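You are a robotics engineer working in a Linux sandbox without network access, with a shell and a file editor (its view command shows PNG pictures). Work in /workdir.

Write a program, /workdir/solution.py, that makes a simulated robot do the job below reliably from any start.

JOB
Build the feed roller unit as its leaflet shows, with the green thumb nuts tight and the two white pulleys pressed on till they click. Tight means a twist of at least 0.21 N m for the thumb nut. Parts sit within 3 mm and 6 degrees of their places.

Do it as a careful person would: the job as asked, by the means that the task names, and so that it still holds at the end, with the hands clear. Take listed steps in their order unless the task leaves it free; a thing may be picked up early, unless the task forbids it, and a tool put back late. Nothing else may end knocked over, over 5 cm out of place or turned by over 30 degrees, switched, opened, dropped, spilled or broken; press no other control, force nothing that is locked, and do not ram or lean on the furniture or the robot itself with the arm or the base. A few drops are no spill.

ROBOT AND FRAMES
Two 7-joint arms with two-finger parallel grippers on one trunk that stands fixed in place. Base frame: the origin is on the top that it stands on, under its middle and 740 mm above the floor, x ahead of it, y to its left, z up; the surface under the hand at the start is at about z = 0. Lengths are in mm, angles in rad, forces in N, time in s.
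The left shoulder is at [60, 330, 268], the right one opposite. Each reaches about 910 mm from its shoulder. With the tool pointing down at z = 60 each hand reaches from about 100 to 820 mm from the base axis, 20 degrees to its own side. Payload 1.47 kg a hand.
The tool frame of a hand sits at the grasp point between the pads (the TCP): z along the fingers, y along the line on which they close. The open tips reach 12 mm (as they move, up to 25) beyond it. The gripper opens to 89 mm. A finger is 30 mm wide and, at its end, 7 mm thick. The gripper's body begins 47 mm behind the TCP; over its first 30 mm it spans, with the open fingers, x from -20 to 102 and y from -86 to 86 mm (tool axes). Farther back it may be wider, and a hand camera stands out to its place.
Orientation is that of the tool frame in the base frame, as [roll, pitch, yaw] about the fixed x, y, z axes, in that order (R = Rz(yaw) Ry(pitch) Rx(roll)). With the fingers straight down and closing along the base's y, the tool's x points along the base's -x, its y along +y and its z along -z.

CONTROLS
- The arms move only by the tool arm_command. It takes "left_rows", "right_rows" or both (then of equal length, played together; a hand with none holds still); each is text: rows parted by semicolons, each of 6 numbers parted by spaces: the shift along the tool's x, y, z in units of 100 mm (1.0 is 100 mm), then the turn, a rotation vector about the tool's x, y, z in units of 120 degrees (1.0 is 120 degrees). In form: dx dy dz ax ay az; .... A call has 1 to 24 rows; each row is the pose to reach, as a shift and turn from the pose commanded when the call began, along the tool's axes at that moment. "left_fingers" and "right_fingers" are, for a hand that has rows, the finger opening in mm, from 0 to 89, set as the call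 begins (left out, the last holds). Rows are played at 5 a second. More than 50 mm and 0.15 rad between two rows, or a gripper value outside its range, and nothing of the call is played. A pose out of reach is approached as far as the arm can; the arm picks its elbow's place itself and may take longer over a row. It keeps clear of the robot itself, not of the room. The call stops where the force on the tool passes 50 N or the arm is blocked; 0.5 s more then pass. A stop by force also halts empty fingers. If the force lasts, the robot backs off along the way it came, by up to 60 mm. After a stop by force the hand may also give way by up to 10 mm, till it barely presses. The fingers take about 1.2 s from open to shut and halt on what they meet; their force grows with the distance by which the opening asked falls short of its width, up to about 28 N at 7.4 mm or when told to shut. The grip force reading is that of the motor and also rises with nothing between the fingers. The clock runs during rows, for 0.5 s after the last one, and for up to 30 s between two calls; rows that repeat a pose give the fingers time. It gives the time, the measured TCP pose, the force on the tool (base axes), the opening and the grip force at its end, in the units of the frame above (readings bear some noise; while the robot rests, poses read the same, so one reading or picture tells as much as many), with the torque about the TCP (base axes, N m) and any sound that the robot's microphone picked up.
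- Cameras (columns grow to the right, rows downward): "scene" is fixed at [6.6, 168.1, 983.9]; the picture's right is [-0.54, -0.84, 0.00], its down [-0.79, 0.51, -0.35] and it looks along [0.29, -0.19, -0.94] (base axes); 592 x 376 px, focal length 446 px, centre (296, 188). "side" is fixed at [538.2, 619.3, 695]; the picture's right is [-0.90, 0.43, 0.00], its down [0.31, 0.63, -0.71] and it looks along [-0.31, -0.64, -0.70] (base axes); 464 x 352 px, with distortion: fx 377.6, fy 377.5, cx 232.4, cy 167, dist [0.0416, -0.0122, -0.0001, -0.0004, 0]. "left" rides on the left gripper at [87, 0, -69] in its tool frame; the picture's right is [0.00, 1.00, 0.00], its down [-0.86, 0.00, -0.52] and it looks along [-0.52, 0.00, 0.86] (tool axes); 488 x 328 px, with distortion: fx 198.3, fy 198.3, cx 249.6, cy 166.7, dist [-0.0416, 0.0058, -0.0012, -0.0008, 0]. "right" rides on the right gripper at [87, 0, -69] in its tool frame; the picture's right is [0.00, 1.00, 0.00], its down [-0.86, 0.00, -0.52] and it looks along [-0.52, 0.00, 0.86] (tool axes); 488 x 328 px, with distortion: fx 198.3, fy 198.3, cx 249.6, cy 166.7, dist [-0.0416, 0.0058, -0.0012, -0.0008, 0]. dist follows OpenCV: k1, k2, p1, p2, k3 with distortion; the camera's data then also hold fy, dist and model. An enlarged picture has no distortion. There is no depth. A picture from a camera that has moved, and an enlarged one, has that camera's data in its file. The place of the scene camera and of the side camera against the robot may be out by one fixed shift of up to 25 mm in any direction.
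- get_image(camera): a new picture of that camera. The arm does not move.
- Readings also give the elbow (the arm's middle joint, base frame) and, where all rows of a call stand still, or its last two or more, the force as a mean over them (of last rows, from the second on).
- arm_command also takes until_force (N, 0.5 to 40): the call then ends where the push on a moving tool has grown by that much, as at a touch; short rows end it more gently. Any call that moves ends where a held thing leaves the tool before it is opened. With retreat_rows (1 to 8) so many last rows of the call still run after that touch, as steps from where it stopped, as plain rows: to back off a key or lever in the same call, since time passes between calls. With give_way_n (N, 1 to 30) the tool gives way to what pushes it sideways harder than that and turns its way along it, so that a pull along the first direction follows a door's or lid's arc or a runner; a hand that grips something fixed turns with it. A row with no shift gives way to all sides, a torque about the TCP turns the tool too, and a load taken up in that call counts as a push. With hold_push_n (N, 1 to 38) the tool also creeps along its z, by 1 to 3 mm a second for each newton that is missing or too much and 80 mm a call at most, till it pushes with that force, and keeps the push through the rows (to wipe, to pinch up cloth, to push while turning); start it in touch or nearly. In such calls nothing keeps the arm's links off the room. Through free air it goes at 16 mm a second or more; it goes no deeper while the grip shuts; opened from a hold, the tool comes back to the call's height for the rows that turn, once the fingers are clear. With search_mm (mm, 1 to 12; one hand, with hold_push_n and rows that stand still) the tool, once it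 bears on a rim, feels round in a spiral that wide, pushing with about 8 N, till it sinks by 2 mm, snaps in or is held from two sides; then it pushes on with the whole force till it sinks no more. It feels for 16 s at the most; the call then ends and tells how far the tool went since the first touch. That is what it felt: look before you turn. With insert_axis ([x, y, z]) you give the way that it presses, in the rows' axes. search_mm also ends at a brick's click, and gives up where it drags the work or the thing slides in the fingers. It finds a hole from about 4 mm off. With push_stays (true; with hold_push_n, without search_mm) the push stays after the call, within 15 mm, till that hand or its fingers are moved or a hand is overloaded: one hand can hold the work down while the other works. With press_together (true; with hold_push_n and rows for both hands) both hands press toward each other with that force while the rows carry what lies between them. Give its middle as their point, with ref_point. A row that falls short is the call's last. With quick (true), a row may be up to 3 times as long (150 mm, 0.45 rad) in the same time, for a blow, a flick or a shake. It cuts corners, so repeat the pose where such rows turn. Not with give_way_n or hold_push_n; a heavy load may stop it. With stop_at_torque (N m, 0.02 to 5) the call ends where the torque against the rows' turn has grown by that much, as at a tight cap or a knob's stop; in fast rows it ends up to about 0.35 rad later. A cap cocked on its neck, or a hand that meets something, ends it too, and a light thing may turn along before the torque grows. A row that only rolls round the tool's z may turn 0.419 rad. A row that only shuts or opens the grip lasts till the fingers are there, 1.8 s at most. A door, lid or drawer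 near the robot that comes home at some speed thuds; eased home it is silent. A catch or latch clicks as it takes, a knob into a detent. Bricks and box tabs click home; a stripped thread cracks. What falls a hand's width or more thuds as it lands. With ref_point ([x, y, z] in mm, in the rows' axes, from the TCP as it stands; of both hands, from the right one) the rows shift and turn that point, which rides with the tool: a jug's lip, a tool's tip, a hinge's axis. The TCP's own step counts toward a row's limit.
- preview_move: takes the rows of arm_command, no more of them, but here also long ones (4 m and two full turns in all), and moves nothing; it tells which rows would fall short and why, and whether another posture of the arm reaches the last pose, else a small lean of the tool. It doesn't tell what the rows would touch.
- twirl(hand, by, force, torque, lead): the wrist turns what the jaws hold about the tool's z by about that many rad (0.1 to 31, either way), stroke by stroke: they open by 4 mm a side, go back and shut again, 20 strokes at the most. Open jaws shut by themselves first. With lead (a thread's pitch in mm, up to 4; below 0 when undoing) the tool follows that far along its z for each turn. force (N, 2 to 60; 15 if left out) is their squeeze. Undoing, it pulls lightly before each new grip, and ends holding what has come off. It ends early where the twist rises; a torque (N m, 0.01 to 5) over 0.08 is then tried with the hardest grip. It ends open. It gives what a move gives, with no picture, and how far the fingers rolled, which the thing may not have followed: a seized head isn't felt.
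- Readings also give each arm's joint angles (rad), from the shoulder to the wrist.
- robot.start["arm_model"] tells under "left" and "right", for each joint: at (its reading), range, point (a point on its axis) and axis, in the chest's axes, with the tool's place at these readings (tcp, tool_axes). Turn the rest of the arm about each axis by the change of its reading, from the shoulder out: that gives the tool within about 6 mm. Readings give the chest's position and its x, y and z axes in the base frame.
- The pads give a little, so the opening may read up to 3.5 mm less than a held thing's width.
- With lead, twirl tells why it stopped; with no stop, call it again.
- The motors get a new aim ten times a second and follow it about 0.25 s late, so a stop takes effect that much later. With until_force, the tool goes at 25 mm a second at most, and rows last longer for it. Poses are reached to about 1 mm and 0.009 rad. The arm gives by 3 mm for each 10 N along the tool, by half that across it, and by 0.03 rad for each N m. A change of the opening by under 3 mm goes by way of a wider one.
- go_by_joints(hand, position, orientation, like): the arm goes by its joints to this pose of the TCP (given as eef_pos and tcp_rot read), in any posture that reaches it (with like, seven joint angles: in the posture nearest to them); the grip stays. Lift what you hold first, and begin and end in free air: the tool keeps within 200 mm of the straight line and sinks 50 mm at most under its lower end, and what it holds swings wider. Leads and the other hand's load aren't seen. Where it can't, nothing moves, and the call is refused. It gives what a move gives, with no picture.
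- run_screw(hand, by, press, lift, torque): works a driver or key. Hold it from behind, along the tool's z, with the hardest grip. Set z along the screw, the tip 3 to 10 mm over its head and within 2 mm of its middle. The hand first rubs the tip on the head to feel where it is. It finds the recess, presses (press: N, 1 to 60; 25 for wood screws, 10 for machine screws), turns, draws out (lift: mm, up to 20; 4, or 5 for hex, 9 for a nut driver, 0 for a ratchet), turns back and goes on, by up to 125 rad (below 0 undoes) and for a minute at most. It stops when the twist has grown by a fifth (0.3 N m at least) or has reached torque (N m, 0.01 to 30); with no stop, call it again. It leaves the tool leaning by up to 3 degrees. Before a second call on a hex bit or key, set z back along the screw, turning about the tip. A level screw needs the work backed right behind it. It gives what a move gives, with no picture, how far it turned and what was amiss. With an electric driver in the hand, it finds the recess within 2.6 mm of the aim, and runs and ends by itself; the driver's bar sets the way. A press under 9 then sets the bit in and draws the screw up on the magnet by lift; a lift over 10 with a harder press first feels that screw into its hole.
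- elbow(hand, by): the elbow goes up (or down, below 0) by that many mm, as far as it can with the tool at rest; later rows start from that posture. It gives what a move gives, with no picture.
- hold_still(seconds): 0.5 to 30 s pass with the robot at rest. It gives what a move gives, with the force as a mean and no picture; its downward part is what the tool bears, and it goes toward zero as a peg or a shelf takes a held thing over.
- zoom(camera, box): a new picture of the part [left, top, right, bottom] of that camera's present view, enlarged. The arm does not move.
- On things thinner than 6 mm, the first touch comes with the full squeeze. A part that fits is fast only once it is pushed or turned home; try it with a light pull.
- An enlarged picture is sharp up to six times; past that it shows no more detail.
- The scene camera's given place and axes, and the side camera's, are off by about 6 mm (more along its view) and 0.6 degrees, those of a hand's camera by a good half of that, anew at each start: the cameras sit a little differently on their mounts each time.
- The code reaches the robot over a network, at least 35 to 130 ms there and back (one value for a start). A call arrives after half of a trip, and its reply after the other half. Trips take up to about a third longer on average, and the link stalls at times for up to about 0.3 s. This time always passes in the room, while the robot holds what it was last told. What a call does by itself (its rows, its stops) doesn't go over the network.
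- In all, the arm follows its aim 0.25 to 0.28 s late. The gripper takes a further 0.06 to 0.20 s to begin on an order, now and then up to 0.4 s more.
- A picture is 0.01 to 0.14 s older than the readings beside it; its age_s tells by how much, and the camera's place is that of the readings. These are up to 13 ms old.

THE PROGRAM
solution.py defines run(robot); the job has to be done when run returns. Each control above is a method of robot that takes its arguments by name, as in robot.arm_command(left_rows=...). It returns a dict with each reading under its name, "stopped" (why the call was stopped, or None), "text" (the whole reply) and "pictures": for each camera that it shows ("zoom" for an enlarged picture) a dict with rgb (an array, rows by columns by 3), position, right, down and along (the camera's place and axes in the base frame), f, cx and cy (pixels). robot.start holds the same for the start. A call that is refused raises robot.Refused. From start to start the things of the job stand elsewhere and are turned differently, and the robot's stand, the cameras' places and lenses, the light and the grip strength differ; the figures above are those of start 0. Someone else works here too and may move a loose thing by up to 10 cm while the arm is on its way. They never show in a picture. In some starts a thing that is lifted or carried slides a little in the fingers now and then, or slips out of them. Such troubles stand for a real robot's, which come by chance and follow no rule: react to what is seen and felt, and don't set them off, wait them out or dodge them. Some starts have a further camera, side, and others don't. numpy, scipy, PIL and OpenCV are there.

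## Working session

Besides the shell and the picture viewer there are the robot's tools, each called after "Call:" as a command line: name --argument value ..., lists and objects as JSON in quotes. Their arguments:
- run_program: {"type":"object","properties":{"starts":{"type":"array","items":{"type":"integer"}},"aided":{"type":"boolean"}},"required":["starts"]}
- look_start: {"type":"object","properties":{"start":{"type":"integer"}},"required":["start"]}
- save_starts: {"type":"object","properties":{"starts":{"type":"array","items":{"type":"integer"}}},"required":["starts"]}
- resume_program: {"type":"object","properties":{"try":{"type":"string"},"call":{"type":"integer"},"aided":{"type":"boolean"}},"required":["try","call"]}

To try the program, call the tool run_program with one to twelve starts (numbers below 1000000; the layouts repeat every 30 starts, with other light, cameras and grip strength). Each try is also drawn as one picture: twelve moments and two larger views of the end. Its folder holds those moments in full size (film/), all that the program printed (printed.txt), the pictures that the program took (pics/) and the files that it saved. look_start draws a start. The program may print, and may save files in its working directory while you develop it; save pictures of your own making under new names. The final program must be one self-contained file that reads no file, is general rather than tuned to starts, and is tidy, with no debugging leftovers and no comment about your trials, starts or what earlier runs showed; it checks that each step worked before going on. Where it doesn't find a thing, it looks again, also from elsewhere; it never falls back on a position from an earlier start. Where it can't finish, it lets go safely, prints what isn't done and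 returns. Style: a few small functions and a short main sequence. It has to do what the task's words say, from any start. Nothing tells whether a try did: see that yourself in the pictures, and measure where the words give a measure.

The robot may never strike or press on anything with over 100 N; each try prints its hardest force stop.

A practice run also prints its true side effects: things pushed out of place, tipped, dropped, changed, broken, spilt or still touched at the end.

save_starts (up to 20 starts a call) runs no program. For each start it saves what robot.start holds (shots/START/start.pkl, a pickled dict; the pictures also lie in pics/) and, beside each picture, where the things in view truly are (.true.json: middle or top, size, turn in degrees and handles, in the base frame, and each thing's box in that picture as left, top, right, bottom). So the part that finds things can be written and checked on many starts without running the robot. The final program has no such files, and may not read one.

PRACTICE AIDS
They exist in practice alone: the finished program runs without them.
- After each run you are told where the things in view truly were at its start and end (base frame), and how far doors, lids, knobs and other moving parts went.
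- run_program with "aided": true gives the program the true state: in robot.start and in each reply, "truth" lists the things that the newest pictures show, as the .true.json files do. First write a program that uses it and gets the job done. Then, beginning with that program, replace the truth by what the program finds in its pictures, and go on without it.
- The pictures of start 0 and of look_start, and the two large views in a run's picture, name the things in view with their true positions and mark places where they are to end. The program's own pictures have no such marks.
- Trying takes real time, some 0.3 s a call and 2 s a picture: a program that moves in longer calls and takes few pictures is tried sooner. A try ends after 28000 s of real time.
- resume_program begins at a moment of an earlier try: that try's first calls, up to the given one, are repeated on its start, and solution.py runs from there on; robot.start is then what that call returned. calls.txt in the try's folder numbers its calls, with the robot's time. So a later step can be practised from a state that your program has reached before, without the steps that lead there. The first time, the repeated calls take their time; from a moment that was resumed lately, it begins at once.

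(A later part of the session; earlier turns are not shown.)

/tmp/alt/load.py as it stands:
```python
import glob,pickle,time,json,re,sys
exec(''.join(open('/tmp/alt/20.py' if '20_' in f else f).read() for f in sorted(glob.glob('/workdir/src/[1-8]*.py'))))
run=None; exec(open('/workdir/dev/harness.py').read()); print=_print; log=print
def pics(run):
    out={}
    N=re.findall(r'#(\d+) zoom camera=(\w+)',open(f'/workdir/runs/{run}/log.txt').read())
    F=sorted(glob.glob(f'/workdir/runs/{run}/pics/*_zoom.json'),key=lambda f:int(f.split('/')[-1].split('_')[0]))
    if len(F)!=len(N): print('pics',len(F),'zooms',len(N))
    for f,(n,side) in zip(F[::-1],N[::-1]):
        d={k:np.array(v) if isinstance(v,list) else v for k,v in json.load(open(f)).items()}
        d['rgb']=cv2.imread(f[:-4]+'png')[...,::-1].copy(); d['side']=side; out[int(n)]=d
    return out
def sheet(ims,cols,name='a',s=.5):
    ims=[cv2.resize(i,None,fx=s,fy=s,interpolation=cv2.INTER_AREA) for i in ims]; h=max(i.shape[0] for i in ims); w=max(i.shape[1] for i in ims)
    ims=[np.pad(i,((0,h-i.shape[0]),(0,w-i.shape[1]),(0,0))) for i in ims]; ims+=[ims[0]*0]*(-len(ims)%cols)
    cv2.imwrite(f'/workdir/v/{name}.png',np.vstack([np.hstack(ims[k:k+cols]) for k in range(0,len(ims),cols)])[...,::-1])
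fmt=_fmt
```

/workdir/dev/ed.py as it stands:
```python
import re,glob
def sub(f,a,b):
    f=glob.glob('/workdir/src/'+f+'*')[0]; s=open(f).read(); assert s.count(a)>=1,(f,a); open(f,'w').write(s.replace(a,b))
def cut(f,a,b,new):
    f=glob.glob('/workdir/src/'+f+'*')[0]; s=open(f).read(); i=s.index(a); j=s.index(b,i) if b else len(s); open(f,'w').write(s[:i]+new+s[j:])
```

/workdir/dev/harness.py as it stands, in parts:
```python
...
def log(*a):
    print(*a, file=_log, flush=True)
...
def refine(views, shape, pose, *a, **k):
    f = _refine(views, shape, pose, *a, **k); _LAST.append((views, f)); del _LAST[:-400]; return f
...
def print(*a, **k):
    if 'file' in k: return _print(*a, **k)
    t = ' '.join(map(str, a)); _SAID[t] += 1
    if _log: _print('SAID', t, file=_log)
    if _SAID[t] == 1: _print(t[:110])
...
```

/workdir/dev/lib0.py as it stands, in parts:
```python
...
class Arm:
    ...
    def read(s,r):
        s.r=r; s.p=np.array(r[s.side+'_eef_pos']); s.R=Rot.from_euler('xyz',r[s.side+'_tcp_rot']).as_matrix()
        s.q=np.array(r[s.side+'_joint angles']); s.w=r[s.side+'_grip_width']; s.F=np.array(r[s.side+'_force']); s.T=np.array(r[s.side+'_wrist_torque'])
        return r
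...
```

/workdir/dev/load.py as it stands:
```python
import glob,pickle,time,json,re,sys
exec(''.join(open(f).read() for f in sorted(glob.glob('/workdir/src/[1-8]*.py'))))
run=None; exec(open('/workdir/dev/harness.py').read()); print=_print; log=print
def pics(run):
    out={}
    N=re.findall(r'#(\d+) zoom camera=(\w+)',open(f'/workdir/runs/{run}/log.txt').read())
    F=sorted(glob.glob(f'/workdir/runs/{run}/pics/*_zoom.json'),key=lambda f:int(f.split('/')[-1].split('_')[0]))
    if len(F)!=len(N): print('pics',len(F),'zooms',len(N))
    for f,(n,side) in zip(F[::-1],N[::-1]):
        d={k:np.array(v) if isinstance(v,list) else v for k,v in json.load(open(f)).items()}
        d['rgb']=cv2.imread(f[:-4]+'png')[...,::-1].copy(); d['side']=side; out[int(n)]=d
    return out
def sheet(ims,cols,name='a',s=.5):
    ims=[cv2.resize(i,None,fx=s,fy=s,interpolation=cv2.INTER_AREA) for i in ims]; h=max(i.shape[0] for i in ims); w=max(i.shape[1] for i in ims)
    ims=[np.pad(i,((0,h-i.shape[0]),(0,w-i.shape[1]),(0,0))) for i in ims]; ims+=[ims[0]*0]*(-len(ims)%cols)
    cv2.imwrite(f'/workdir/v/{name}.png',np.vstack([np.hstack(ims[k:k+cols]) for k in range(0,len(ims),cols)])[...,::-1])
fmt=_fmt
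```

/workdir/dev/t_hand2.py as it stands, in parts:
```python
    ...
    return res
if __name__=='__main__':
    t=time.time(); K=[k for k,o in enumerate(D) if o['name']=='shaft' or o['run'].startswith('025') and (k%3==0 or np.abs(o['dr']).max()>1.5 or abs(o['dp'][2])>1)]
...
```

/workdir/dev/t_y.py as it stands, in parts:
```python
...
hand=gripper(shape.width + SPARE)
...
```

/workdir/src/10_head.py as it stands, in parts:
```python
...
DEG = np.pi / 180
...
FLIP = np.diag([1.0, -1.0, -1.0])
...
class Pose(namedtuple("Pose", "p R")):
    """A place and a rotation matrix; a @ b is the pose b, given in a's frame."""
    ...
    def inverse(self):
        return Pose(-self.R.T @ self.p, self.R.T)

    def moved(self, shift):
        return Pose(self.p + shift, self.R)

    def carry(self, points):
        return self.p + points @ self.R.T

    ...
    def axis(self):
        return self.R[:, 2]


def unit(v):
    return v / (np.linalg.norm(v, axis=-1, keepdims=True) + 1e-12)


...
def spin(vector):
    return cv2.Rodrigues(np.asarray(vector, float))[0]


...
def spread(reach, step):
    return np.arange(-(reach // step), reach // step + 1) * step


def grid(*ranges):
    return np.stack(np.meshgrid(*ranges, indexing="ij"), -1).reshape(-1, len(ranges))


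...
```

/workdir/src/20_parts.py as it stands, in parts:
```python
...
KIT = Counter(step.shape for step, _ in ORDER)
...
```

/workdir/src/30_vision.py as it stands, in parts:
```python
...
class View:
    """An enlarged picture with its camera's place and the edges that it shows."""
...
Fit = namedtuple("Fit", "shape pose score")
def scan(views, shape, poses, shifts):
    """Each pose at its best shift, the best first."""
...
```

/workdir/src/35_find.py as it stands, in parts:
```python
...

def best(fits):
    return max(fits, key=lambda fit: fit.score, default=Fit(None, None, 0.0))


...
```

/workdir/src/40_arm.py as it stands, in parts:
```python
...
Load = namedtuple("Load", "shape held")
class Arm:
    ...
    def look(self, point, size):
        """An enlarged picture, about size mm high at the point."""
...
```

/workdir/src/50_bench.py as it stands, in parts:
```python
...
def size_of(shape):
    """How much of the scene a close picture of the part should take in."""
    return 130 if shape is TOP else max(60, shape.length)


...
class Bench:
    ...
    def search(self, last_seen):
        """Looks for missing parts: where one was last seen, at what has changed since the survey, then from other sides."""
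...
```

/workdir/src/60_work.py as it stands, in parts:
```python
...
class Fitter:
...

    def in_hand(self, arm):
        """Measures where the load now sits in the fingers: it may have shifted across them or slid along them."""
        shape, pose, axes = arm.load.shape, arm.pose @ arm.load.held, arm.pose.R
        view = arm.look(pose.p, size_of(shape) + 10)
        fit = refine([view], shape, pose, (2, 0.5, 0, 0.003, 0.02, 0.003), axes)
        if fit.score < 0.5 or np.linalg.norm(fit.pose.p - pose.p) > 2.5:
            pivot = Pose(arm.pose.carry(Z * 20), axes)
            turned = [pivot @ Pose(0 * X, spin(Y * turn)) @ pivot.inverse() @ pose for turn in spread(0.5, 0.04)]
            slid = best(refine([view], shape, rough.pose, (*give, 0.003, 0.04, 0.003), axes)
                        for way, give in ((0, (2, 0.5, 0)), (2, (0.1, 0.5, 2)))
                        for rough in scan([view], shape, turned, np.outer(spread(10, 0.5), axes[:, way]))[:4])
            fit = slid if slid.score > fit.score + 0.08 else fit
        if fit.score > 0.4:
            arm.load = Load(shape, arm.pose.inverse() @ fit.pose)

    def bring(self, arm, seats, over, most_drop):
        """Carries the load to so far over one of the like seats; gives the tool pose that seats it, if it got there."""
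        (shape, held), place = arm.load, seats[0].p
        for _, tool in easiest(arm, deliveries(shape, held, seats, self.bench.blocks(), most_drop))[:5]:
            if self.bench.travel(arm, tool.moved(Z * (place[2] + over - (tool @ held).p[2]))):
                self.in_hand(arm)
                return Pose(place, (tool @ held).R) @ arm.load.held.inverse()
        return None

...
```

Call:
resume_program --try "025_start37" --call 255

```text
start 37: the program ran to its end; ended at 782 s after 192 calls; force stops 0; side effects: feed bush is still touched; picture: runs/027_start37/film.png
truly, at the start (base frame, mm): bronze bush middle [237.0, 37.0, 9.0], turned 82.0 degrees; roller shaft middle [382.0, -148.0, 75.0], turned 90.0 degrees; feed roller middle [96.0, -147.0, 11.0], turned -45.0 degrees; feed roller middle [335.0, -242.0, 11.0], turned -49.0 degrees; short sleeve middle [445.0, -100.0, 15.0], turned 56.0 degrees; long pillar middle [382.0, -36.0, 52.0], turned 90.0 degrees; bronze bush middle [118.0, 54.0, 9.0], turned -178.0 degrees; bronze bush middle [423.0, -361.0, 9.0], turned -1.0 degrees; roller shaft middle [315.0, -427.0, 75.0], turned 92.0 degrees; feed roller middle [113.0, -432.0, 19.0], turned -75.0 degrees; feed roller middle [271.0, -545.0, 19.0], turned -26.0 degrees; short sleeve middle [334.0, -485.0, 23.0], turned -76.0 degrees; long pillar middle [319.0, -539.0, 52.0], turned 92.0 degrees; bronze bush middle [250.0, -495.0, 17.0], turned -179.0 degrees; top plate middle [382.0, -290.0, 5.0], turned -90.0 degrees; thumb nut middle [175.0, -218.0, 8.0], turned -130.0 degrees
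truly, at the end (base frame, mm): bronze bush middle [237.0, 37.0, 9.0], turned 82.0 degrees; roller shaft middle [382.0, -148.0, 75.0], turned 90.0 degrees; feed roller middle [96.0, -147.0, 11.0], turned -45.0 degrees; feed roller middle [335.0, -242.0, 11.0], turned -49.0 degrees; short sleeve middle [445.0, -100.0, 15.0], turned 56.0 degrees; long pillar middle [382.0, -36.0, 52.0], turned 90.0 degrees; bronze bush middle [118.0, 54.0, 9.0], turned -178.0 degrees; bronze bush middle [423.0, -361.0, 9.0], turned -1.0 degrees; roller shaft middle [315.0, -427.0, 75.0], turned 92.0 degrees; feed roller middle [113.0, -432.0, 19.0], turned -75.0 degrees; feed roller middle [271.0, -545.0, 19.0], turned -26.0 degrees; short sleeve middle [334.0, -485.0, 23.0], turned -76.0 degrees; long pillar middle [319.0, -539.0, 52.0], turned 92.0 degrees; bronze bush middle [261.0, -268.0, 30.0], turned -27.0 degrees; top plate middle [382.0, -290.0, 5.0], turned -90.0 degrees; thumb nut middle [175.0, -218.0, 8.0], turned -130.0 degrees
done 0 calls 447 clock 782.2 real 213 cpu 4
```

```bash
cd /workdir; grep "^TRY" runs/027_start37/log.txt | sed 's/  */ /g; s/\[ /[/g; s/ \]/]/g' | cut -c1-130; cat > /tmp/c.py <<'EOF'
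import pickle,numpy as np,collections
D=pickle.load(open('/workdir/dev/hand.pkl','rb')); R=pickle.load(open('/workdir/dev/hand_res.pkl','rb'))
HL=dict(shaft=65,pillar=44,bush=9,roller=11,sleeve=15,nut=8,pulley=7,plate=5)
def foot(d,name): a=d[3]*np.pi/180; return np.array([d[0]+HL[name]*np.sin(a),d[2]+HL[name]*np.cos(a),d[3]])
def pick(r,margin,pen):
    s=r['slid']; p=r['prior']; sc=s[:,4]-margin-pen*(np.hypot(s[:,0]-p[0],s[:,2]-p[2])/5+np.abs(s[:,3]-p[3])/12)
    return s[sc.argmax()] if sc.max()>r['still'][4] else r['still']
for label,f in [('old',lambda r:r['old'])]+[('m%.2f p%.2f'%(m,p),lambda r,m=m,p=p:pick(r,m,p)) for m,p in ((0.08,0),(0.05,0),(0.03,0.02),(0.05,0.02),(0.02,0.01))]:
    out=collections.defaultdict(lambda:[0,0,0,0,0])
    for k,res in R.items():
        o=D[k]; n=o['name']; r0=res[0]
        if not(o['ok'] and o['probes']<=2 and np.abs(o['dr']).max()<1.5 and abs(o['dp'][2])<.5): continue
        t=foot(r0['still'],n); c=out[n]; c[0]+=1
        for j,r in enumerate(res):
            e=foot(f(r),n)-t; bad=abs(e[0])>2 or abs(e[2])>5
            c[1 if j==0 else 2]+=bad
    print(label,{n:'%d: %d/%d'%tuple(c[:3]) for n,c in out.items()})
for n in HL: print(n,np.percentile([r[0]['still'][4] for k,r in R.items() if D[k]['name']==n],[5,25,50]).round(2),np.percentile([r[0]['slid'][:,4].max()-r[0]['still'][4] for k,r in R.items() if D[k]['name']==n],[25,50,75,90]).round(2),np.percentile([x['still'][4] for k,r in R.items() if D[k]['name']==n for x in r[1:]],[50,90]).round(2))
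EOF
python3 /tmp/c.py
```

```text
TRY F from [-0.4 -1.03] touch [-0.3 -0.63 -1.15] end [-0.5 -0.03 -5.85] held 0.8
TRY G from [-0.35 -1.15] touch [0.05 -0.85 -0.85] end [-0.65 0.05 -3.95] held 0.7
TRY D from [-1.1 -0.14] touch [-0.3 -0.44 -1.75] end [-0.3 0.06 -10.35] held 0.7
TRY F from [-0.47 -1.95] touch [0.03 -1.65 -1.05] end [-0.87 -0.45 -2.55] held 0.3
TRY G from [-0.03 -0.99] touch [0.07 -1.29 -2.15] end [-0.53 -1.09 -5.85] held -0.4
TRY D from [-0.51 -1.68] touch [-0.11 -1.48 -2.25] end [-0.71 -0.78 -11.05] held -0.2
TRY F from [0.73 -1.26] touch [0.33 -1.06 -2.35] end [-0.97 -1.26 -6.75] held -1.2
TRY G from [0.51 -1.45] touch [0.11 -1.15 -2.65] end [-0.89 -1.55 -6.85] held -1.1
TRY D from [1.04 -1.25] touch [1.74 -0.95 -1.55] end [1.44 -0.85 -1.75] held -1.3
TRY F from [0.48 -1.5] touch [0.48 -1.3 -2.75] end [-0.12 -1.7 -7.75] held -1.5
TRY G from [1.61 -1.3] touch [1.21 -1.6 -2.15] end [-0.29 -1.8 -3.55] held -1.5
TRY D from [0.78 -0.99] touch [1.38 -0.59 -1.85] end [2.58 -0.09 -2.05] held -1.6
TRY F from [1.26 0.49] touch [0.56 -0.21 -2.25] end [0.66 0.79 -2.25] held -1.8
TRY G from [1.3 -0.43] touch [1.4 -0.03 -2.35] end [-0.3 -1.63 -4.25] held -1.8
TRY D from [0.38 -0.8] touch [0.48 -0.5 -2.55] end [-0.12 -1.6 -3.65] held -2.5
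TRY F from [2.09 1.44] touch [1.99 1.64 -2.75] end [0.79 0.64 -2.95] held -3.4
TRY G from [1.46 0.43] touch [1.06 0.33 -2.85] end [-1.94 -0.57 -3.45] held -2.9
TRY D from [1.98 0.93] touch [1.48 1.33 -2.75] end [1.98 1.33 -3.25] held -3.2
TRY F from [0.23 0.99] touch [-0.57 0.59 -3.55] end [-0.57 1.49 -3.25] held -3.1
TRY G from [0.06 0.04] touch [0.06 0.04 -3.15] end [-1.24 0.04 -3.35] held -3.7
TRY D from [1.12 0.75] touch [0.42 0.45 -3.05] end [0.62 0.85 -4.15] held -3.7
TRY F from [0.56 1.33] touch [0.26 0.93 -4.05] end [-2.04 0.63 -4.05] held -4.4
TRY G from [0.29 1.55] touch [1.49 1.65 -3.85] end [-0.61 1.05 -4.05] held -4.4
TRY D from [0.42 0.86] touch [1.32 1.86 -4.15] end [2.02 2.36 -4.75] held -4.6
TRY F from [-0.77 1.31] touch [-0.07 1.61 -4.85] end [-1.97 1.01 -5.15] held -5.5
TRY G from [-0.27 0.68] touch [0.43 0.78 -4.85] end [-1.67 0.08 -4.85] held -5.6
TRY D from [-0.43 0.81] touch [-0.93 0.61 -5.15] end [0.37 0.81 -5.35] held -5.7
TRY F from [-1.01 0.74] touch [-0.71 0.84 -5.05] end [-1.71 0.24 -5.15] held -5.7
TRY G from [-1.58 1.17] touch [-1.08 1.37 -5.25] end [-2.88 1.17 -5.25] held -5.6
TRY D from [-1.07 0.86] touch [0.03 1.16 -5.35] end [0.43 1.46 -5.85] held -5.8
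old {'shaft': '46: 3/55', 'bush': '9: 0/9', 'roller': '14: 1/20', 'sleeve': '6: 0/7', 'pillar': '8: 0/10', 'nut': '9: 1/11', 'pulley': '6: 0/6', 'plate': '1: 0/1'}
m0.08 p0.00 {'shaft': '46: 0/12', 'bush': '9: 0/1', 'roller': '14: 8/12', 'sleeve': '6: 1/4', 'pillar': '8: 0/0', 'nut': '9: 2/6', 'pulley': '6: 3/1', 'plate': '1: 0/0'}
m0.05 p0.00 {'shaft': '46: 1/8', 'bush': '9: 0/1', 'roller': '14: 8/12', 'sleeve': '6: 2/4', 'pillar': '8: 0/0', 'nut': '9: 2/6', 'pulley': '6: 3/1', 'plate': '1: 0/0'}
m0.03 p0.02 {'shaft': '46: 0/6', 'bush': '9: 0/1', 'roller': '14: 7/11', 'sleeve': '6: 1/3', 'pillar': '8: 0/0', 'nut': '9: 2/6', 'pulley': '6: 1/1', 'plate': '1: 0/0'}
m0.05 p0.02 {'shaft': '46: 0/8', 'bush': '9: 0/1', 'roller': '14: 7/11', 'sleeve': '6: 1/3', 'pillar': '8: 0/0', 'nut': '9: 2/6', 'pulley': '6: 1/1', 'plate': '1: 0/0'}
m0.02 p0.01 {'shaft': '46: 1/7', 'bush': '9: 0/1', 'roller': '14: 8/11', 'sleeve': '6: 1/3', 'pillar': '8: 0/0', 'nut': '9: 2/7', 'pulley': '6: 3/2', 'plate': '1: 0/0'}
shaft [0.49 0.57 0.62] [0.01 0.02 0.05 0.07] [0.47 0.57]
pillar [0.64 0.7  0.75] [0.02 0.02 0.07 0.13] [0.55 0.66]
bush [0.68 0.74 0.79] [0.01 0.03 0.05 0.06] [0.59 0.66]
roller [0.61 0.68 0.72] [0.09 0.11 0.13 0.17] [0.52 0.62]
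sleeve [0.64 0.67 0.7 ] [0.04 0.09 0.13 0.17] [0.62 0.72]
nut [0.59 0.68 0.74] [0.01 0.08 0.1  0.13] [0.53 0.64]
pulley [0.62 0.65 0.69] [0.07 0.09 0.12 0.15] [0.61 0.72]
plate [0.45 0.49 0.59] [0.03 0.13 0.23 0.24] [0.33 0.46]
```

```bash
cd /workdir; cat >> /tmp/c.py <<'EOF'
print()
for n in HL:
    rows=[np.r_[(r[0]['slid'][r[0]['slid'][:,4].argmax()]-r[0]['still'])[[0,2,3]],r[0]['slid'][:,4].max()-r[0]['still'][4]] for k,r in R.items() if D[k]['name']==n and D[k]['ok'] and np.abs(D[k]['dr']).max()<1.5 and abs(D[k]['dp'][2])<.5]
    if n!='shaft': print(n,' '.join('(%.1f %.1f %.0f|%.2f)'%tuple(x) for x in rows))
EOF
python3 /tmp/c.py | tail -7
```

```text
pillar (-1.9 2.3 1|0.02) (-2.1 2.7 1|0.01) (-1.6 5.9 3|0.19) (-0.4 0.6 0|0.02) (-0.5 0.6 0|0.02) (-0.5 0.6 0|0.02) (-1.9 2.7 1|0.06) (-0.1 0.2 0|0.10)
bush (-0.4 0.4 -0|0.03) (-0.5 0.4 -1|0.03) (-0.1 0.1 -0|0.00) (-0.4 0.5 -0|0.03) (-0.9 0.7 -1|0.05) (-0.6 0.5 -1|0.01) (-0.4 0.4 -0|0.03) (-0.7 0.6 -0|0.03) (-0.7 0.7 -0|0.06) (-1.0 1.0 -0|0.13) (-0.5 0.4 -0|0.03) (-0.4 0.5 -0|0.06)
roller (-2.0 1.8 -1|0.11) (-1.4 1.1 -1|0.13) (-2.0 1.8 -1|0.10) (-0.8 0.8 -0|0.07) (-2.2 2.2 -1|0.12) (-1.4 1.1 -1|0.09) (-1.6 1.3 -1|0.10) (-3.4 3.0 -2|0.18) (-1.1 0.8 -1|0.08) (-2.5 2.3 -1|0.13) (-3.0 2.7 -1|0.17) (-2.1 2.0 -1|0.14) (-2.3 2.2 -1|0.11) (-0.9 0.8 -1|0.10)
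sleeve (-0.3 0.3 -0|0.02) (-0.4 0.5 0|0.02) (-3.0 3.3 4|0.06) (-5.2 6.0 2|0.12) (-2.7 2.8 4|0.01) (-2.7 3.1 4|0.06)
nut (-3.1 2.9 -2|0.09) (-0.2 0.3 0|0.01) (-0.6 0.7 -0|0.01) (-1.9 2.2 -0|0.13) (-0.1 0.2 1|-0.00) (-2.9 2.9 -0|0.19) (-0.9 0.9 -0|0.05) (-0.3 0.2 -1|0.00) (-0.8 0.8 -1|0.09)
pulley (-0.3 0.6 -4|0.10) (-0.1 -0.1 -4|0.19) (-1.9 2.6 2|0.08) (-2.4 3.1 2|0.11) (-3.2 3.1 -6|0.08) (-3.1 2.9 -6|0.13)
plate (-0.7 0.6 -0|0.04) (-0.3 0.3 -0|0.02)
```

```bash
cd /workdir; cat > /tmp/c.py <<'EOF'
import pickle,numpy as np,collections
D=pickle.load(open('/workdir/dev/hand.pkl','rb')); R=pickle.load(open('/workdir/dev/hand_res.pkl','rb'))
HL=dict(shaft=65,pillar=44,bush=9,roller=11,sleeve=15,nut=8,pulley=7,plate=5)
def foot(d,name): a=d[3]*np.pi/180; return np.array([d[0]+HL[name]*np.sin(a),d[2]+HL[name]*np.cos(a),d[3]])
def pick(r,margin,pz,n):
    s=r['slid']; p=r['prior']
    sc=s[:,4]-margin-0.01*(np.abs(s[:,0]-p[0])/5+np.abs(s[:,3]-p[3])/6)-pz*(0.15 if n=='shaft' else 1)*np.abs(-.68*(s[:,0]-p[0])+.73*(s[:,1+1]-p[2]))
    return s[sc.argmax()] if sc.max()>r['still'][4] else r['still']
for label,f in [('old',lambda r,n:r['old'])]+[('m%.2f p%.2f'%(m,p),lambda r,n,m=m,p=p:pick(r,m,p,n)) for m,p in ((0.05,0.02),(0.05,0.03),(0.08,0.02),(0.03,0.04),(0.07,0.03))]:
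    out=collections.defaultdict(lambda:[0,0,0,0,0])
    for k,res in R.items():
        o=D[k]; n=o['name']; r0=res[0]
        if not(o['ok'] and o['probes']<=2 and np.abs(o['dr']).max()<1.5 and abs(o['dp'][2])<.5): continue
        t=foot(r0['still'],n); c=out[n]; c[0]+=1
        for j,r in enumerate(res):
            e=foot(f(r,n),n)-t
            if j==0: c[1]+=abs(e[0])>1.2 or abs(e[2])>2.5
            else: c[2]+=abs(e[0])>3.2; c[3]+=abs(e[2])>5
    print(label,' '.join('%s %d: %d/%d,%d |'%(n,*c[:4]) for n,c in out.items()))
for k,res in R.items():
    o=D[k]; r=res[0]
    if np.abs(o['dr']).max()>1.5 or abs(o['dp'][2])>1: print(o['run'],o['n'],o['name'],o['probes'],o['ok'],'old',(r['old']-r['prior']).round(1)[[0,2,3]],'new',(pick(r,.05,.03,o['name'])-r['prior']).round(2)[[0,2,3,4]],'still %.2f'%r['still'][4])
EOF
python3 /tmp/c.py
```

```text
old shaft 46: 3/49,34 | bush 9: 0/2,6 | roller 14: 1/14,4 | sleeve 6: 0/4,3 | pillar 8: 1/9,6 | nut 9: 1/4,6 | pulley 6: 0/3,4 | plate 1: 0/0,0 |
m0.05 p0.02 shaft 46: 2/5,4 | bush 9: 0/0,0 | roller 14: 6/0,0 | sleeve 6: 0/1,1 | pillar 8: 0/1,0 | nut 9: 0/0,0 | pulley 6: 3/1,1 | plate 1: 0/0,0 |
m0.05 p0.03 shaft 46: 2/6,5 | bush 9: 0/0,0 | roller 14: 3/4,1 | sleeve 6: 0/2,2 | pillar 8: 1/1,0 | nut 9: 0/0,0 | pulley 6: 3/1,1 | plate 1: 0/0,0 |
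m0.08 p0.02 shaft 46: 1/11,7 | bush 9: 0/0,0 | roller 14: 4/2,1 | sleeve 6: 0/2,2 | pillar 8: 0/2,1 | nut 9: 0/0,0 | pulley 6: 3/1,1 | plate 1: 0/0,0 |
m0.03 p0.04 shaft 46: 3/5,4 | bush 9: 1/0,0 | roller 14: 3/5,1 | sleeve 6: 0/3,3 | pillar 8: 1/2,0 | nut 9: 0/1,1 | pulley 6: 4/1,1 | plate 1: 0/0,0 |
m0.07 p0.03 shaft 46: 1/11,7 | bush 9: 0/0,0 | roller 14: 3/5,1 | sleeve 6: 0/2,2 | pillar 8: 1/3,1 | nut 9: 0/0,0 | pulley 6: 3/1,1 | plate 1: 0/0,0 |
025_start32 533 shaft 1 True old [ -7.5  -2.2 -25.5] new [ 1.    2.25 10.77  0.52] still 0.44
025_start32 756 sleeve 1 True old [-1.6  0.   0.1] new [-1.82  0.   -0.26  0.7 ] still 0.70
025_start41 575 roller 0 None old [0.3 2.4 3.2] new [1.83 0.64 2.48 0.7 ] still 0.61
025_start41 701 nut 2 True old [ 3.6 -0.   5. ] new [0.38 3.46 0.33 0.73] still 0.60
025_start45 490 sleeve 1 True old [-1.7  0.  -0.2] new [-1.79  0.   -0.13  0.7 ] still 0.70
025_start45 535 sleeve 0 None old [0.5 4.3 7.1] new [ 4.26  2.   10.02  0.81] still 0.69
025_start45 681 plate 4 True old [ 0.   2.8 -0.1] new [0.63 2.01 0.22 0.71] still 0.50
025_start46 781 nut 1 True old [-1.5 -0.   0.2] new [-1.6  -0.    0.25  0.74] still 0.74
025_start52 359 sleeve 14 True old [ 1.3 -0.   0. ] new [0.12 2.79 0.1  0.81] still 0.63
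025_start52 561 plate 1 True old [-0.   2.3  0. ] new [-1.43  3.13 -0.01  0.69] still 0.44
025_start54 511 roller 1 True old [-0.   1.7 -0.3] new [ 0.47  1.25 -0.26  0.78] still 0.61
025_start55 440 sleeve 1 True old [-1.  0.  0.] new [-3.82  0.33 -1.78  0.79] still 0.64
```

```bash
cd /workdir; cat > /tmp/d.py <<'EOF'
import pickle,numpy as np,re
D=pickle.load(open('/workdir/dev/hand.pkl','rb')); E=[]; logs={}
for o in D:
    L=logs.setdefault(o['run'],open('/workdir/runs/%s/log.txt'%o['run']).read())
    m=re.search(r'  #%d (\w+) .* p \[([^\]]*)\]'%(o['n']-1),L)
    e=o['tool'][0]-np.array(m.group(2).split(','),float); E.append(e)
    if o['run']=='025_start32' and o['n'] in(320,533,756): print(o['n'],e,m.group(0)[:150],o['pic'].get('age_s'))
E=np.array(E); print(E.mean(0),E.std(0),np.percentile(np.linalg.norm(E,axis=1),[50,75,90,99]))
EOF
python3 /tmp/d.py
```

```text
320 [ 1.097428   -1.65539023  0.58238025]   #319 arm_command left_rows=2:[ 0.    0.   20.02  0.    0.    0.  ] -> t587 p [264.1, -172.0, 253.5] 0.044
533 [ 3.07784044 -0.18007301 -0.71116013]   #532 arm_command left_rows=2:[15.    0.   25.98  0.    0.    0.  ] -> t982 p [284.8, -206.1, 261.0] 0.034
756 [ 1.8584726  -1.30256187  0.34794509]   #755 arm_command left_rows=2:[ 0.    0.   30.89  0.    0.    0.  ] -> t1409 p [264.4, -190.1, 200.6] 0.028
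[-0.14832149 -0.024259   -0.05609005] [1.14316058 1.05625483 0.32574688] [1.50563194 1.80762915 2.20231988 2.66564112]
```

```bash
cd /workdir; cat > /tmp/d.py <<'EOF'
import pickle,numpy as np,re,collections
np.set_printoptions(precision=2,suppress=True,linewidth=200)
D=pickle.load(open('/workdir/dev/hand.pkl','rb')); E=collections.defaultdict(list); logs={}
for o in D:
    L=logs.setdefault(o['run'],open('/workdir/runs/%s/log.txt'%o['run']).read())
    m=re.search(r'  #%d (\w+) .* p \[([^\]]*)\]'%(o['n']-1),L)
    e=o['tool'][0]-np.array(m.group(2).split(','),float); E[o['run'],o['side']].append((e,o['tool'][1].T@e,o['tool'][0]))
for k in list(E)[-14:]:
    a=np.array(E[k]); print(k,len(a),'base',a[:,0].mean(0),a[:,0].std(0),'tool',a[:,1].mean(0),a[:,1].std(0))
for r in E['025_start32','left'][:8]: print(*r)
EOF
python3 /tmp/d.py; cat runs/025_start32/pics/$(ls runs/025_start32/pics | grep json | sed -n 100p)
```

```text
('025_start42', 'left') 12 base [ 0.18 -1.15 -0.05] [0.34 0.27 0.18] tool [ 1.16 -0.05 -0.02] [0.3  0.22 0.31]
('025_start42', 'right') 10 base [-0.44  0.01 -0.06] [0.31 0.41 0.21] tool [-0.25 -0.35  0.06] [0.4  0.35 0.2 ]
('025_start44', 'left') 12 base [ 1.65  0.43 -0.45] [0.22 0.26 0.19] tool [-0.55 -1.58  0.45] [0.26 0.4  0.19]
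('025_start44', 'right') 7 base [-0.25 -0.82  0.16] [0.08 0.17 0.16] tool [-0.82 -0.22 -0.16] [0.17 0.12 0.16]
('025_start45', 'left') 14 base [-2.1  -0.25 -0.15] [0.31 0.46 0.19] tool [0.21 2.12 0.18] [0.33 0.37 0.2 ]
('025_start45', 'right') 7 base [ 0.68  1.15 -0.24] [0.12 0.35 0.3 ] tool [1.21 0.66 0.19] [0.23 0.12 0.22]
('025_start46', 'left') 22 base [ 0.88 -0.53 -0.17] [0.77 0.93 0.34] tool [1.02 0.73 0.12] [0.52 0.86 0.26]
('025_start47', 'left') 10 base [ 0.23 -1.06  0.12] [1.23 0.45 0.12] tool [-0.05  1.2  -0.14] [1.14 0.37 0.1 ]
('025_start52', 'left') 14 base [-0.91  1.29 -0.09] [0.39 0.62 0.28] tool [-1.43  0.76  0.12] [0.31 0.54 0.28]
('025_start52', 'right') 7 base [ 0.91 -0.25 -0.37] [0.21 0.57 0.14] tool [0.29 0.86 0.36] [0.57 0.36 0.14]
('025_start54', 'left') 12 base [-1.42 -0.89 -0.14] [0.36 0.52 0.18] tool [0.86 1.46 0.08] [0.23 0.49 0.28]
('025_start54', 'right') 9 base [ 0.01  1.22 -0.11] [0.41 0.2  0.27] tool [ 1.21 -0.27  0.16] [0.21 0.34 0.21]
('025_start55', 'left') 21 base [0.22 1.42 0.07] [0.96 0.42 0.24] tool [-1.03 -1.12 -0.04] [0.64 0.64 0.3 ]
('025_start55', 'right') 1 base [ 0.66 -1.12  0.19] [0. 0. 0.] tool [-1.11  0.68 -0.19] [0. 0. 0.]
[ 2.37 -0.58 -0.32] [ 2.15 -1.16  0.33] [ 265.67 -173.58  193.68]
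[ 1.02 -1.19  0.55] [ 1.19 -1.02 -0.54] [ 264.72 -208.49  193.75]
[ 1.1  -1.66  0.58] [ 1.07 -1.67 -0.58] [ 265.2  -173.66  254.08]
[ 3.08 -0.18 -0.71] [ 2.99  0.51 -0.9 ] [ 287.88 -206.28  260.29]
[ 1.56 -1.75  0.3 ] [ 1.76 -1.55 -0.29] [ 265.96 -226.65  197.8 ]
[ 1.86 -1.3   0.35] [ 1.67 -1.54 -0.35] [ 266.26 -191.4   200.95]
[ 1.18 -1.78  0.27] [ 1.79 -1.17 -0.26] [ 266.28 -226.18  191.77]
[ 1.39 -1.46  0.35] [ 1.46 -1.39 -0.35] [ 265.89 -143.26  248.25]
{"position": [367.8, -85.0, 272.8], "right": [0.8666, 0.4991, 0.0008], "down": [0.4261, -0.7408, 0.5194], "along": [0.2599, -0.4497, -0.8546], "f": 1053.5, "cx": 260.2, "cy": 448.2, "age_s": 0.031}
```

```bash
cd /workdir; python3 - <<'EOF'
s=open('/tmp/c.py').read()
s=s.replace("sc=s[:,4]-margin-0.01*(np.abs(s[:,0]-p[0])/5+np.abs(s[:,3]-p[3])/6)-pz*(0.15 if n=='shaft' else 1)*np.abs(-.68*(s[:,0]-p[0])+.73*(s[:,1+1]-p[2]))","sc=s[:,4]-0.04-np.abs(s[:,3]-p[3])/600-(margin+pz*np.abs(-.68*(s[:,0]-p[0])+.73*(s[:,2]-p[2])))/(2*HL[n])")
s=s.replace("((0.05,0.02),(0.05,0.03),(0.08,0.02),(0.03,0.04),(0.07,0.03))","((1,.6),(1,.3),(1.5,.3),(2,.3),(1.5,0),(2,0))").replace("pick(r,.05,.03,","pick(r,1.5,.3,")
s+='''
print(np.percentile([r[0]['still'][1] for r in R.values()],[0,5,25,50,75,95,100]))
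'''
open('/tmp/c2.py','w').write(s)
EOF
python3 /tmp/c2.py
```

```text
old shaft 46: 3/49,34 | bush 9: 0/2,6 | roller 14: 1/14,4 | sleeve 6: 0/4,3 | pillar 8: 1/9,6 | nut 9: 1/4,6 | pulley 6: 0/3,4 | plate 1: 0/0,0 |
m1.00 p0.60 shaft 46: 2/5,4 | bush 9: 0/0,0 | roller 14: 2/4,1 | sleeve 6: 0/2,2 | pillar 8: 0/0,0 | nut 9: 0/2,4 | pulley 6: 1/3,3 | plate 1: 0/0,0 |
m1.00 p0.30 shaft 46: 5/4,4 | bush 9: 0/0,0 | roller 14: 5/0,0 | sleeve 6: 0/0,0 | pillar 8: 1/0,0 | nut 9: 0/0,0 | pulley 6: 1/2,1 | plate 1: 0/0,0 |
m1.50 p0.30 shaft 46: 5/4,4 | bush 9: 0/0,0 | roller 14: 2/0,0 | sleeve 6: 0/0,0 | pillar 8: 1/0,0 | nut 9: 0/2,2 | pulley 6: 1/3,4 | plate 1: 0/0,0 |
m2.00 p0.30 shaft 46: 3/4,4 | bush 9: 0/1,1 | roller 14: 0/2,1 | sleeve 6: 0/1,1 | pillar 8: 1/0,0 | nut 9: 0/2,5 | pulley 6: 0/3,5 | plate 1: 0/0,0 |
m1.50 p0.00 shaft 46: 6/4,4 | bush 9: 0/0,0 | roller 14: 7/2,0 | sleeve 6: 1/1,1 | pillar 8: 1/0,0 | nut 9: 1/2,0 | pulley 6: 1/0,0 | plate 1: 0/0,0 |
m2.00 p0.00 shaft 46: 6/4,4 | bush 9: 0/0,0 | roller 14: 3/2,0 | sleeve 6: 1/1,1 | pillar 8: 1/0,0 | nut 9: 1/2,2 | pulley 6: 0/2,3 | plate 1: 0/0,0 |
025_start32 533 shaft 1 True old [ -7.5  -2.2 -25.5] new [ 1.    2.25 10.77  0.52] still 0.44
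025_start32 756 sleeve 1 True old [-1.6  0.   0.1] new [-1.82  0.   -0.26  0.7 ] still 0.70
025_start41 575 roller 0 None old [0.3 2.4 3.2] new [ 1.84 -0.    0.35  0.61] still 0.61
025_start41 701 nut 2 True old [ 3.6 -0.   5. ] new [ 2.74 -0.   -0.04  0.6 ] still 0.60
025_start45 490 sleeve 1 True old [-1.7  0.  -0.2] new [-1.79  0.   -0.13  0.7 ] still 0.70
025_start45 535 sleeve 0 None old [0.5 4.3 7.1] new [ 4.26  2.   10.02  0.81] still 0.69
025_start45 681 plate 4 True old [ 0.   2.8 -0.1] new [2.73 0.   0.82 0.5 ] still 0.50
025_start46 781 nut 1 True old [-1.5 -0.   0.2] new [-1.6  -0.    0.25  0.74] still 0.74
025_start52 359 sleeve 14 True old [ 1.3 -0.   0. ] new [0.12 2.79 0.1  0.81] still 0.63
025_start52 561 plate 1 True old [-0.   2.3  0. ] new [1.76 0.   0.91 0.44] still 0.44
025_start54 511 roller 1 True old [-0.   1.7 -0.3] new [-0.65  2.36 -0.64  0.82] still 0.61
025_start55 440 sleeve 1 True old [-1.  0.  0.] new [-3.82  0.33 -1.78  0.79] still 0.64
[-1.45295869 -1.2554291  -0.77409908 -0.24757076  0.49843659  1.10333059
  1.46683992]
```

```bash
cd /workdir; cat > /tmp/e.py <<'EOF'
import sys; sys.path.insert(0,'/workdir/dev')
from ed import *
sub('35','''def best(fits):''','''def in_fingers(view, shape, pose, tool):
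    """The fit of a held part as it was gripped, or slid and turned between the pads if that is clearly better."""
    axes, pivot, sight = tool.R, Pose(tool.carry(Z * 20), tool.R), unit(pose.p - view.eye)
    still = best(refine([view], shape, pose.moved(axes @ shift), (2, 0.5, 0, 0.003, 0.02, 0.003), axes)
                 for shift in grid(spread(3, 1.5), spread(3, 0.5), [0]))
    poses = [pivot @ Pose(shift, spin(Y * turn)) @ pivot.inverse() @ pose for turn in spread(0.28, 0.035)
             for shift in grid(spread(6, 3), [(still.pose.p - pose.p) @ axes[:, 1]], spread(6, 3))]
    fits = [still]
    for rough in scan([view], shape, poses, grid(spread(1.5, 0.5), spread(0.5, 0.5), [0]) @ axes.T)[:40]:
        _, slid, score = refine([view], shape, rough.pose, (2, 0.5, 2, 0.003, 0.04, 0.003), axes)
        doubt = (1.2 + 0.45 * abs((slid.p - still.pose.p) @ sight)) / max(shape.length, 16)
        fits.append(Fit(shape, slid, score - 0.04 - doubt - np.linalg.norm(slid.axis - pose.axis) / 10))
    return best(fits)


def best(fits):''')
cut('60','    def in_hand(self, arm):','    def bring(','''    def in_hand(self, arm):
        """Measures where the load now sits in the fingers."""
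        shape, pose = arm.load.shape, arm.pose @ arm.load.held
        fit = in_fingers(arm.look(pose.p, size_of(shape) + 10), shape, pose, arm.pose)
        if fit.score > 0.35:
            arm.load = Load(shape, arm.pose.inverse() @ fit.pose)

''')
EOF
python3 /tmp/e.py; cat > dev/t_hand3.py <<'EOF'
from st import *
import load; load.refine=load._refine
from multiprocessing import Pool
cv2.setNumThreads(1)
D=pickle.load(open('/workdir/dev/hand.pkl','rb')); S={s.name.split()[-1]:s for s in KIT}
def desc(f,tool):
    h=tool.inverse()@f.pose; return np.r_[h.p,np.arctan2(-h.axis[0],-h.axis[2])/DEG,f.score]
def job(k):
    o=D[k]; shape=S[o['name']]; L=open('/workdir/runs/%s/log.txt'%o['run']).read()
    tool=Pose(np.array(re.search(r'  #%d (\w+) .* p \[([^\]]*)\]'%(o['n']-1),L).group(2).split(','),float),o['tool'][1])
    pose=tool@Pose(o['held'],spin(Y*o['pitch']*DEG)@FLIP)
    view=View(o['pic'],110,o['error'],o['grey']); rng=np.random.default_rng(k); res=[]
    for t in range(2):
        a=rng.uniform(0,6.3); s=rng.uniform(2,5.5)*np.array([np.cos(a),0,np.sin(a)])*(t>0); turn=rng.uniform(-14,14)*DEG*(t>0)
        pivot=Pose(tool.carry(Z*20),tool.R); p=pivot@Pose(s,spin(Y*turn))@pivot.inverse()@pose
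        res.append(desc(in_fingers(view,shape,p,tool),tool)-desc(Fit(shape,pose,0),tool))
    return '%s %d %s probes %d %s online %s %.0f | new %s | perturbed %s'%(o['run'],o['n'],o['name'],o['probes'],o['ok'],o['dp'].round(1),o['dr'][1],res[0].round(2),(res[1]-res[0])[[0,2,3]].round(1))
if __name__=='__main__':
    K=[k for k,o in enumerate(D) if o['name']=='shaft' and o['run'][:3]!='023' or o['probes']>3 and o['run'][:3]!='023' and '37' not in o['run']]
    with Pool(2) as p:
        for r in p.imap(job,K): print(re.sub(' +',' ',r),flush=True)
EOF
(OMP_NUM_THREADS=1 OPENBLAS_NUM_THREADS=1 nohup python3 dev/t_hand3.py > /tmp/hand.out 2>&1 &); sleep 240; cat /tmp/hand.out | cut -c5-
```

```text
start1 317 shaft probes 1 True online [-0.7 0.8 0. ] 0 | new [-0.49 1.57 0. 0.14 0.61] | perturbed [ 0.4 -0.4 -0.1]
start1 343 shaft probes 1 True online [-1.1 0.6 0. ] -0 | new [-1.09 0.83 -0. -0.06 0.52] | perturbed [-2.2 1.9 1. ]
start11 259 bush probes 4 True online [ 0.5 0.5 -0. ] -0 | new [ 0.63 1.17 -0. -0.02 0.76] | perturbed [-0.6 0.6 -0.5]
start11 311 shaft probes 2 True online [ 0.1 -1. 0. ] 0 | new [ 0.87 -1.28 -0. -0.31 0.63] | perturbed [-0.6 0.6 0.3]
start11 337 shaft probes 1 True online [-1.2 -0.8 -0. ] -0 | new [-1.35 -1.13 -0. -0.08 0.65] | perturbed [-1.2 1.2 0.6]
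start12 226 bush probes 6 True online [-0.7 -0.4 0. ] 0 | new [-0.55 -0.99 -0. 0.3 0.73] | perturbed [-0. 0.2 1.6]
start12 282 shaft probes 1 True online [-0.4 -0.8 -0. ] -0 | new [-0.56 -0.95 -0. -0.17 0.64] | perturbed [-3.1 2.9 1.6]
start12 306 shaft probes 1 True online [-0.6 -0.3 0. ] 0 | new [-0.31 -0.35 0. 0.33 0.66] | perturbed [-0.4 1.5 -0.4]
start13 324 shaft probes 1 True online [ 0.8 -0.9 -0. ] 0 | new [ 0.88 -1.21 -0. 0.43 0.58] | perturbed [-3.6 3.8 1.7]
start13 348 shaft probes 2 True online [ 0.5 -0.8 0. ] 0 | new [ 0.66 -0.94 -0. 0.33 0.6 ] | perturbed [ 4.4 3.2 -5.5]
start14 261 shaft probes 1 True online [ 0.7 -0.1 0. ] 0 | new [ 0.65 -0.11 0. 0.31 0.7 ] | perturbed [-1.1 0.9 0.6]
start14 285 shaft probes 2 True online [ 1. 0.1 -0. ] 0 | new [ 1.19 0.05 -0. 0.13 0.67] | perturbed [-0.7 0.7 0.3]
start25 279 shaft probes 1 True online [0.7 0.3 0. ] 1 | new [ 1. 0.33 -0. 0.16 0.73] | perturbed [ 0.9 -0.9 -0.5]
start25 303 shaft probes 1 True online [-0.6 0.7 0. ] 0 | new [-0.8 0.84 -0. 0.08 0.73] | perturbed [ 1.8 -2. -0.9]
start3 288 shaft probes 10 True online [-0.7 0.5 0. ] 0 | new [-1.77 0.66 0. -0.45 0.61] | perturbed [-1.5 1.1 0.7]
start3 330 shaft probes 1 True online [-0.2 -0.2 0. ] 1 | new [ 0.83 -0.37 0. -0.28 0.64] | perturbed [-0. 2.1 8.6]
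start4 245 bush probes 4 True online [-0. -0.3 0. ] 0 | new [-0.04 -0.52 0. 0.04 0.71] | perturbed [-2.4 2.9 -0.2]
start4 299 shaft probes 3 True online [-0.8 -0.9 0. ] 0 | new [-0.9 -1.05 0. 0.37 0.67] | perturbed [-0.2 -0. 0.2]
start4 329 shaft probes 1 True online [ 0.2 -0.2 0. ] -0 | new [ 0.17 -0.31 0. -0.28 0.71] | perturbed [-2.9 0. -2.9]
start5 238 bush probes 6 True online [-0.7 -0.6 -0. ] -0 | new [-0.79 -1.1 -0. -0.13 0.86] | perturbed [-2.6 2.5 -1.1]
start5 271 bush probes 17 False online [ 1.1 -0.4 -0. ] -0 | new [ 1.13 -1.23 -0. -0.17 0.77] | perturbed [-1.6 1.7 -0.6]
start5 399 shaft probes 1 True online [0.6 0.5 0. ] -0 | new [ 0.9 0.57 0. -0.49 0.53] | perturbed [-3.6 3.2 1.6]
start5 423 shaft probes 1 True online [0. 0. 0.] 0 | new [-5.6 1.24 3.08 2.09 0.55] | perturbed [ 1.2 -1. -0.5]
start5 741 nut probes 4 True online [ 0.3 0.3 -0. ] -0 | new [-0.15 1.32 -0. -0.08 0.71] | perturbed [-4.8 4.2 -9.4]
start6 226 bush probes 5 True online [ 1.3 -0.6 -0. ] -0 | new [ 1.32 -1.37 -0. -0.14 0.85] | perturbed [-0.3 0.3 -0.5]
start6 312 shaft probes 1 True online [-0.1 -0.7 0. ] -1 | new [-1.22 -0.89 1.12 -0.39 0.66] | perturbed [1.7 2.2 5.7]
start6 336 shaft probes 2 True online [ 0. -0.8 -0. ] 0 | new [-0.02 -0.95 0. 0.19 0.64] | perturbed [-1.7 1.8 0.7]
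start8 297 shaft probes 1 True online [1. 1.1 0. ] -0 | new [ 1.11 1.21 -0. 0.09 0.7 ] | perturbed [-0.2 0.2 0.2]
start8 321 shaft probes 1 True online [0. 0.9 0. ] 0 | new [0.03 0.89 0. 0.49 0.75] | perturbed [ 0.8 -0.7 -0.4]
start9 286 shaft probes 1 True online [-0.2 -0. 0. ] 1 | new [-0.06 -0.12 0. 0.84 0.7 ] | perturbed [-0.1 -0.5 0.4]
start9 312 shaft probes 1 True online [-0.4 0.4 -0. ] 0 | new [-0.68 0.49 -0. 0.13 0.57] | perturbed [-2.4 3. 0.9]
start9 717 nut probes 4 True online [ 0.6 0.1 -0. ] -0 | new [ 0.61 0.02 0. -0.08 0.77] | perturbed [ 0.7 -0.7 0.8]
start32 277 bush probes 11 True online [ 0. -0.5 -0. ] -0 | new [ 0.3 -1.54 -0. -0.15 0.79] | perturbed [ 1.1 -1.3 -0.3]
start32 320 shaft probes 17 False online [-0.4 0.2 -0. ] -1 | new [-1.71 -2.1 0. 0.38 0.66] | perturbed [-0.4 0.4 0.3]
start32 504 shaft probes 1 True online [-0.8 0.3 0. ] 0 | new [-0.93 0.42 0. 0.03 0.57] | perturbed [-1. 0.9 0.5]
start32 533 shaft probes 1 True online [-6.7 0.5 -2.6] -27 | new [ 2.66 1.12 2.49 10.45 0.46] | perturbed [-2.2 1.3 -4.9]
start32 681 shaft probes 1 True online [ 0.2 -0.1 -0. ] -0 | new [ 0.8 -0.37 -0. 0.34 0.63] | perturbed [ 1.9 -1.9 0.2]
start37 1011 shaft probes 1 True online [-1.5 0.1 0. ] -0 | new [-1.71 0.26 -0. -0.27 0.49] | perturbed [ 1.6 2.4 -4.7]
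start37 1035 shaft probes 1 True online [-1. 0.1 -0. ] -0 | new [-1.76 0.22 -0. 0.23 0.57] | perturbed [ 4.3 -4.9 -2. ]
start40 288 bush probes 4 True online [ 0.1 0.5 -0. ] 0 | new [ 0.17 1.44 0. -0.15 0.85] | perturbed [ 0.5 -0.7 -0.5]
start40 317 shaft probes 1 True online [ 0.3 0.9 -0. ] 1 | new [ 1.04 1.14 -0. 0.18 0.69] | perturbed [-1.9 1.1 1.3]
start40 341 shaft probes 6 True online [ 0.6 0.9 -0. ] 1 | new [ 1.28 1.35 -0. 0.48 0.68] | perturbed [ 0.8 -0.9 -0.4]
start41 262 bush probes 6 True online [-0.3 -0. -0. ] -0 | new [-0.41 -0.02 0. -0.13 0.85] | perturbed [-1. 1. -1.5]
start41 297 bush probes 17 False online [-0. -0.1 0. ] -0 | new [-0.04 -0.31 -0. -0.11 0.79] | perturbed [ 3.1 -2.5 5.9]
start41 376 shaft probes 2 True online [-0.7 -0.3 0. ] 0 | new [-0.91 -0.32 -0. 0.35 0.63] | perturbed [-1.3 0.7 0.9]
start41 402 shaft probes 2 True online [ 0.2 -0. -0. ] -0 | new [-0.91 0.02 0. 0.65 0.61] | perturbed [ 0.3 0.9 -0.6]
start41 671 plate probes 4 True online [-0.3 -0.3 0. ] -0 | new [-0.21 -0.24 -0. -0.03 0.69] | perturbed [-1.1 1.1 -0.4]
start42 239 bush probes 4 True online [ 1. -0.6 -0. ] -0 | new [ 1.01 -1.06 -0. -0.13 0.8 ] | perturbed [-0.7 0.7 -0.7]
start42 268 shaft probes 5 True online [0. 0. 0.] 0 | new [-1.94 -1. 0. 0.06 0.45] | perturbed [ 3.2 1.5 -6.5]
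start42 300 shaft probes 2 True online [-1.3 -0.5 -0. ] -0 | new [-2.07 -0.76 -0. 0.5 0.55] | perturbed [-3. 2.7 1.8]
start44 204 bush probes 5 True online [-1.4 0.2 -0. ] 0 | new [-1.53 0.47 -0. -0.07 0.78] | perturbed [ 0.9 4. -6.5]
start44 258 shaft probes 2 True online [-0.9 -0.2 0. ] -0 | new [-0.94 -0.22 -0. -0.45 0.64] | perturbed [ 2.4 3.8 -12.5]
start44 284 shaft probes 2 True online [-3.8 -0.5 0. ] -0 | new [-3.77 -0.66 0.75 -0.98 0.57] | perturbed [-0.1 0.1 0. ]
start45 277 bush probes 4 True online [ 2.5 -0.2 0. ] -0 | new [ 2.55 -0.21 0. -0.04 0.81] | perturbed [ 0.9 -3.3 -12.8]
start45 329 shaft probes 1 True online [0. 0.1 0. ] -0 | new [-0.02 0.25 -0. -0.19 0.6 ] | perturbed [-2.6 2.9 1. ]
start45 416 shaft probes 1 True online [ 0.8 0.3 -0. ] -0 | new [ 0.85 0.32 0. -0.36 0.63] | perturbed [-0.2 0.3 0.1]
start45 681 plate probes 4 True online [0. 0.6 3.1] -0 | new [3.45 0.24 0. 0.78 0.51] | perturbed [-2.9 2.6 -0.8]
start45 843 pulley probes 6 True online [-1. 0.2 -0. ] -0 | new [-0.4 1.11 0. 0.09 0.7 ] | perturbed [ 3.7 -4. 2.5]
start46 315 bush probes 4 True online [-0.6 0.3 -0. ] 0 | new [-0.56 0.99 -0. 0.05 0.7 ] | perturbed [ 1.4 -2.6 -5. ]
start46 344 bush probes 17 False online [-0.9 -0.5 0. ] -0 | new [-0.89 -0.67 0. -0.11 0.83] | perturbed [-0.2 0.1 -0.8]
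start46 435 shaft probes 1 True online [ 0.1 -0.3 0. ] -0 | new [ 0.17 -0.74 -0. -0.36 0.54] | perturbed [ 2.5 -2.8 -0.9]
start46 459 shaft probes 1 True online [ 0.4 -0.6 -0. ] 0 | new [-0.85 -0.77 -0. 0.9 0.55] | perturbed [-2.9 3.3 1.3]
start46 747 plate probes 6 True online [ 0.8 -0.9 -0. ] -0 | new [ 0.96 -1. 0. -0.33 0.6 ] | perturbed [-1.2 1. -0.3]
start47 279 shaft probes 1 True online [ 1.4 0.1 -0. ] -0 | new [ 1.59 0.09 -0. -0.05 0.64] | perturbed [-0.5 0.5 0.2]
start47 303 shaft probes 1 True online [ 0.1 -0.1 -0. ] 0 | new [ 0.18 -0.19 -0. 0.21 0.62] | perturbed [-3.2 4.2 1.3]
start52 261 shaft probes 1 True online [0.1 0.7 0. ] 0 | new [ 0.88 0.92 -0. -0.46 0.56] | perturbed [-0.3 -1.1 -2.5]
start52 285 shaft probes 2 True online [ 0.1 0.8 -0. ] 0 | new [0.06 0.94 0. 0.01 0.61] | perturbed [-0.3 0.3 0.2]
start52 359 sleeve probes 14 True online [1.6 0.3 0.5] 11 | new [-1.13 1.46 2.92 0.21 0.67] | perturbed [ 3.9 -4.8 -10.3]
start54 310 shaft probes 1 True online [ 0.9 -0.7 0. ] -0 | new [ 0.88 -0.74 0. -0.39 0.65] | perturbed [-0.5 0.5 0.2]
start54 334 shaft probes 1 True online [ 0.2 0.1 -0. ] 1 | new [-0.17 0.14 0. 0.64 0.59] | perturbed [-2.9 2.8 3.4]
start54 745 pulley probes 5 True online [1.1 0.1 0. ] -0 | new [1.29 0.47 0. 0.03 0.63] | perturbed [ 1. -1.4 -5.6]
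start55 324 shaft probes 1 True online [0.7 1.2 0. ] -0 | new [ 0.81 1.35 0. -0.04 0.74] | perturbed [ 0.7 -0.7 -0.4]
start55 348 shaft probes 1 True online [-0. 0.6 -0. ] 0 | new [-0.05 0.91 0. -0.03 0.65] | perturbed [ 0.4 -0.3 -0.1]
```

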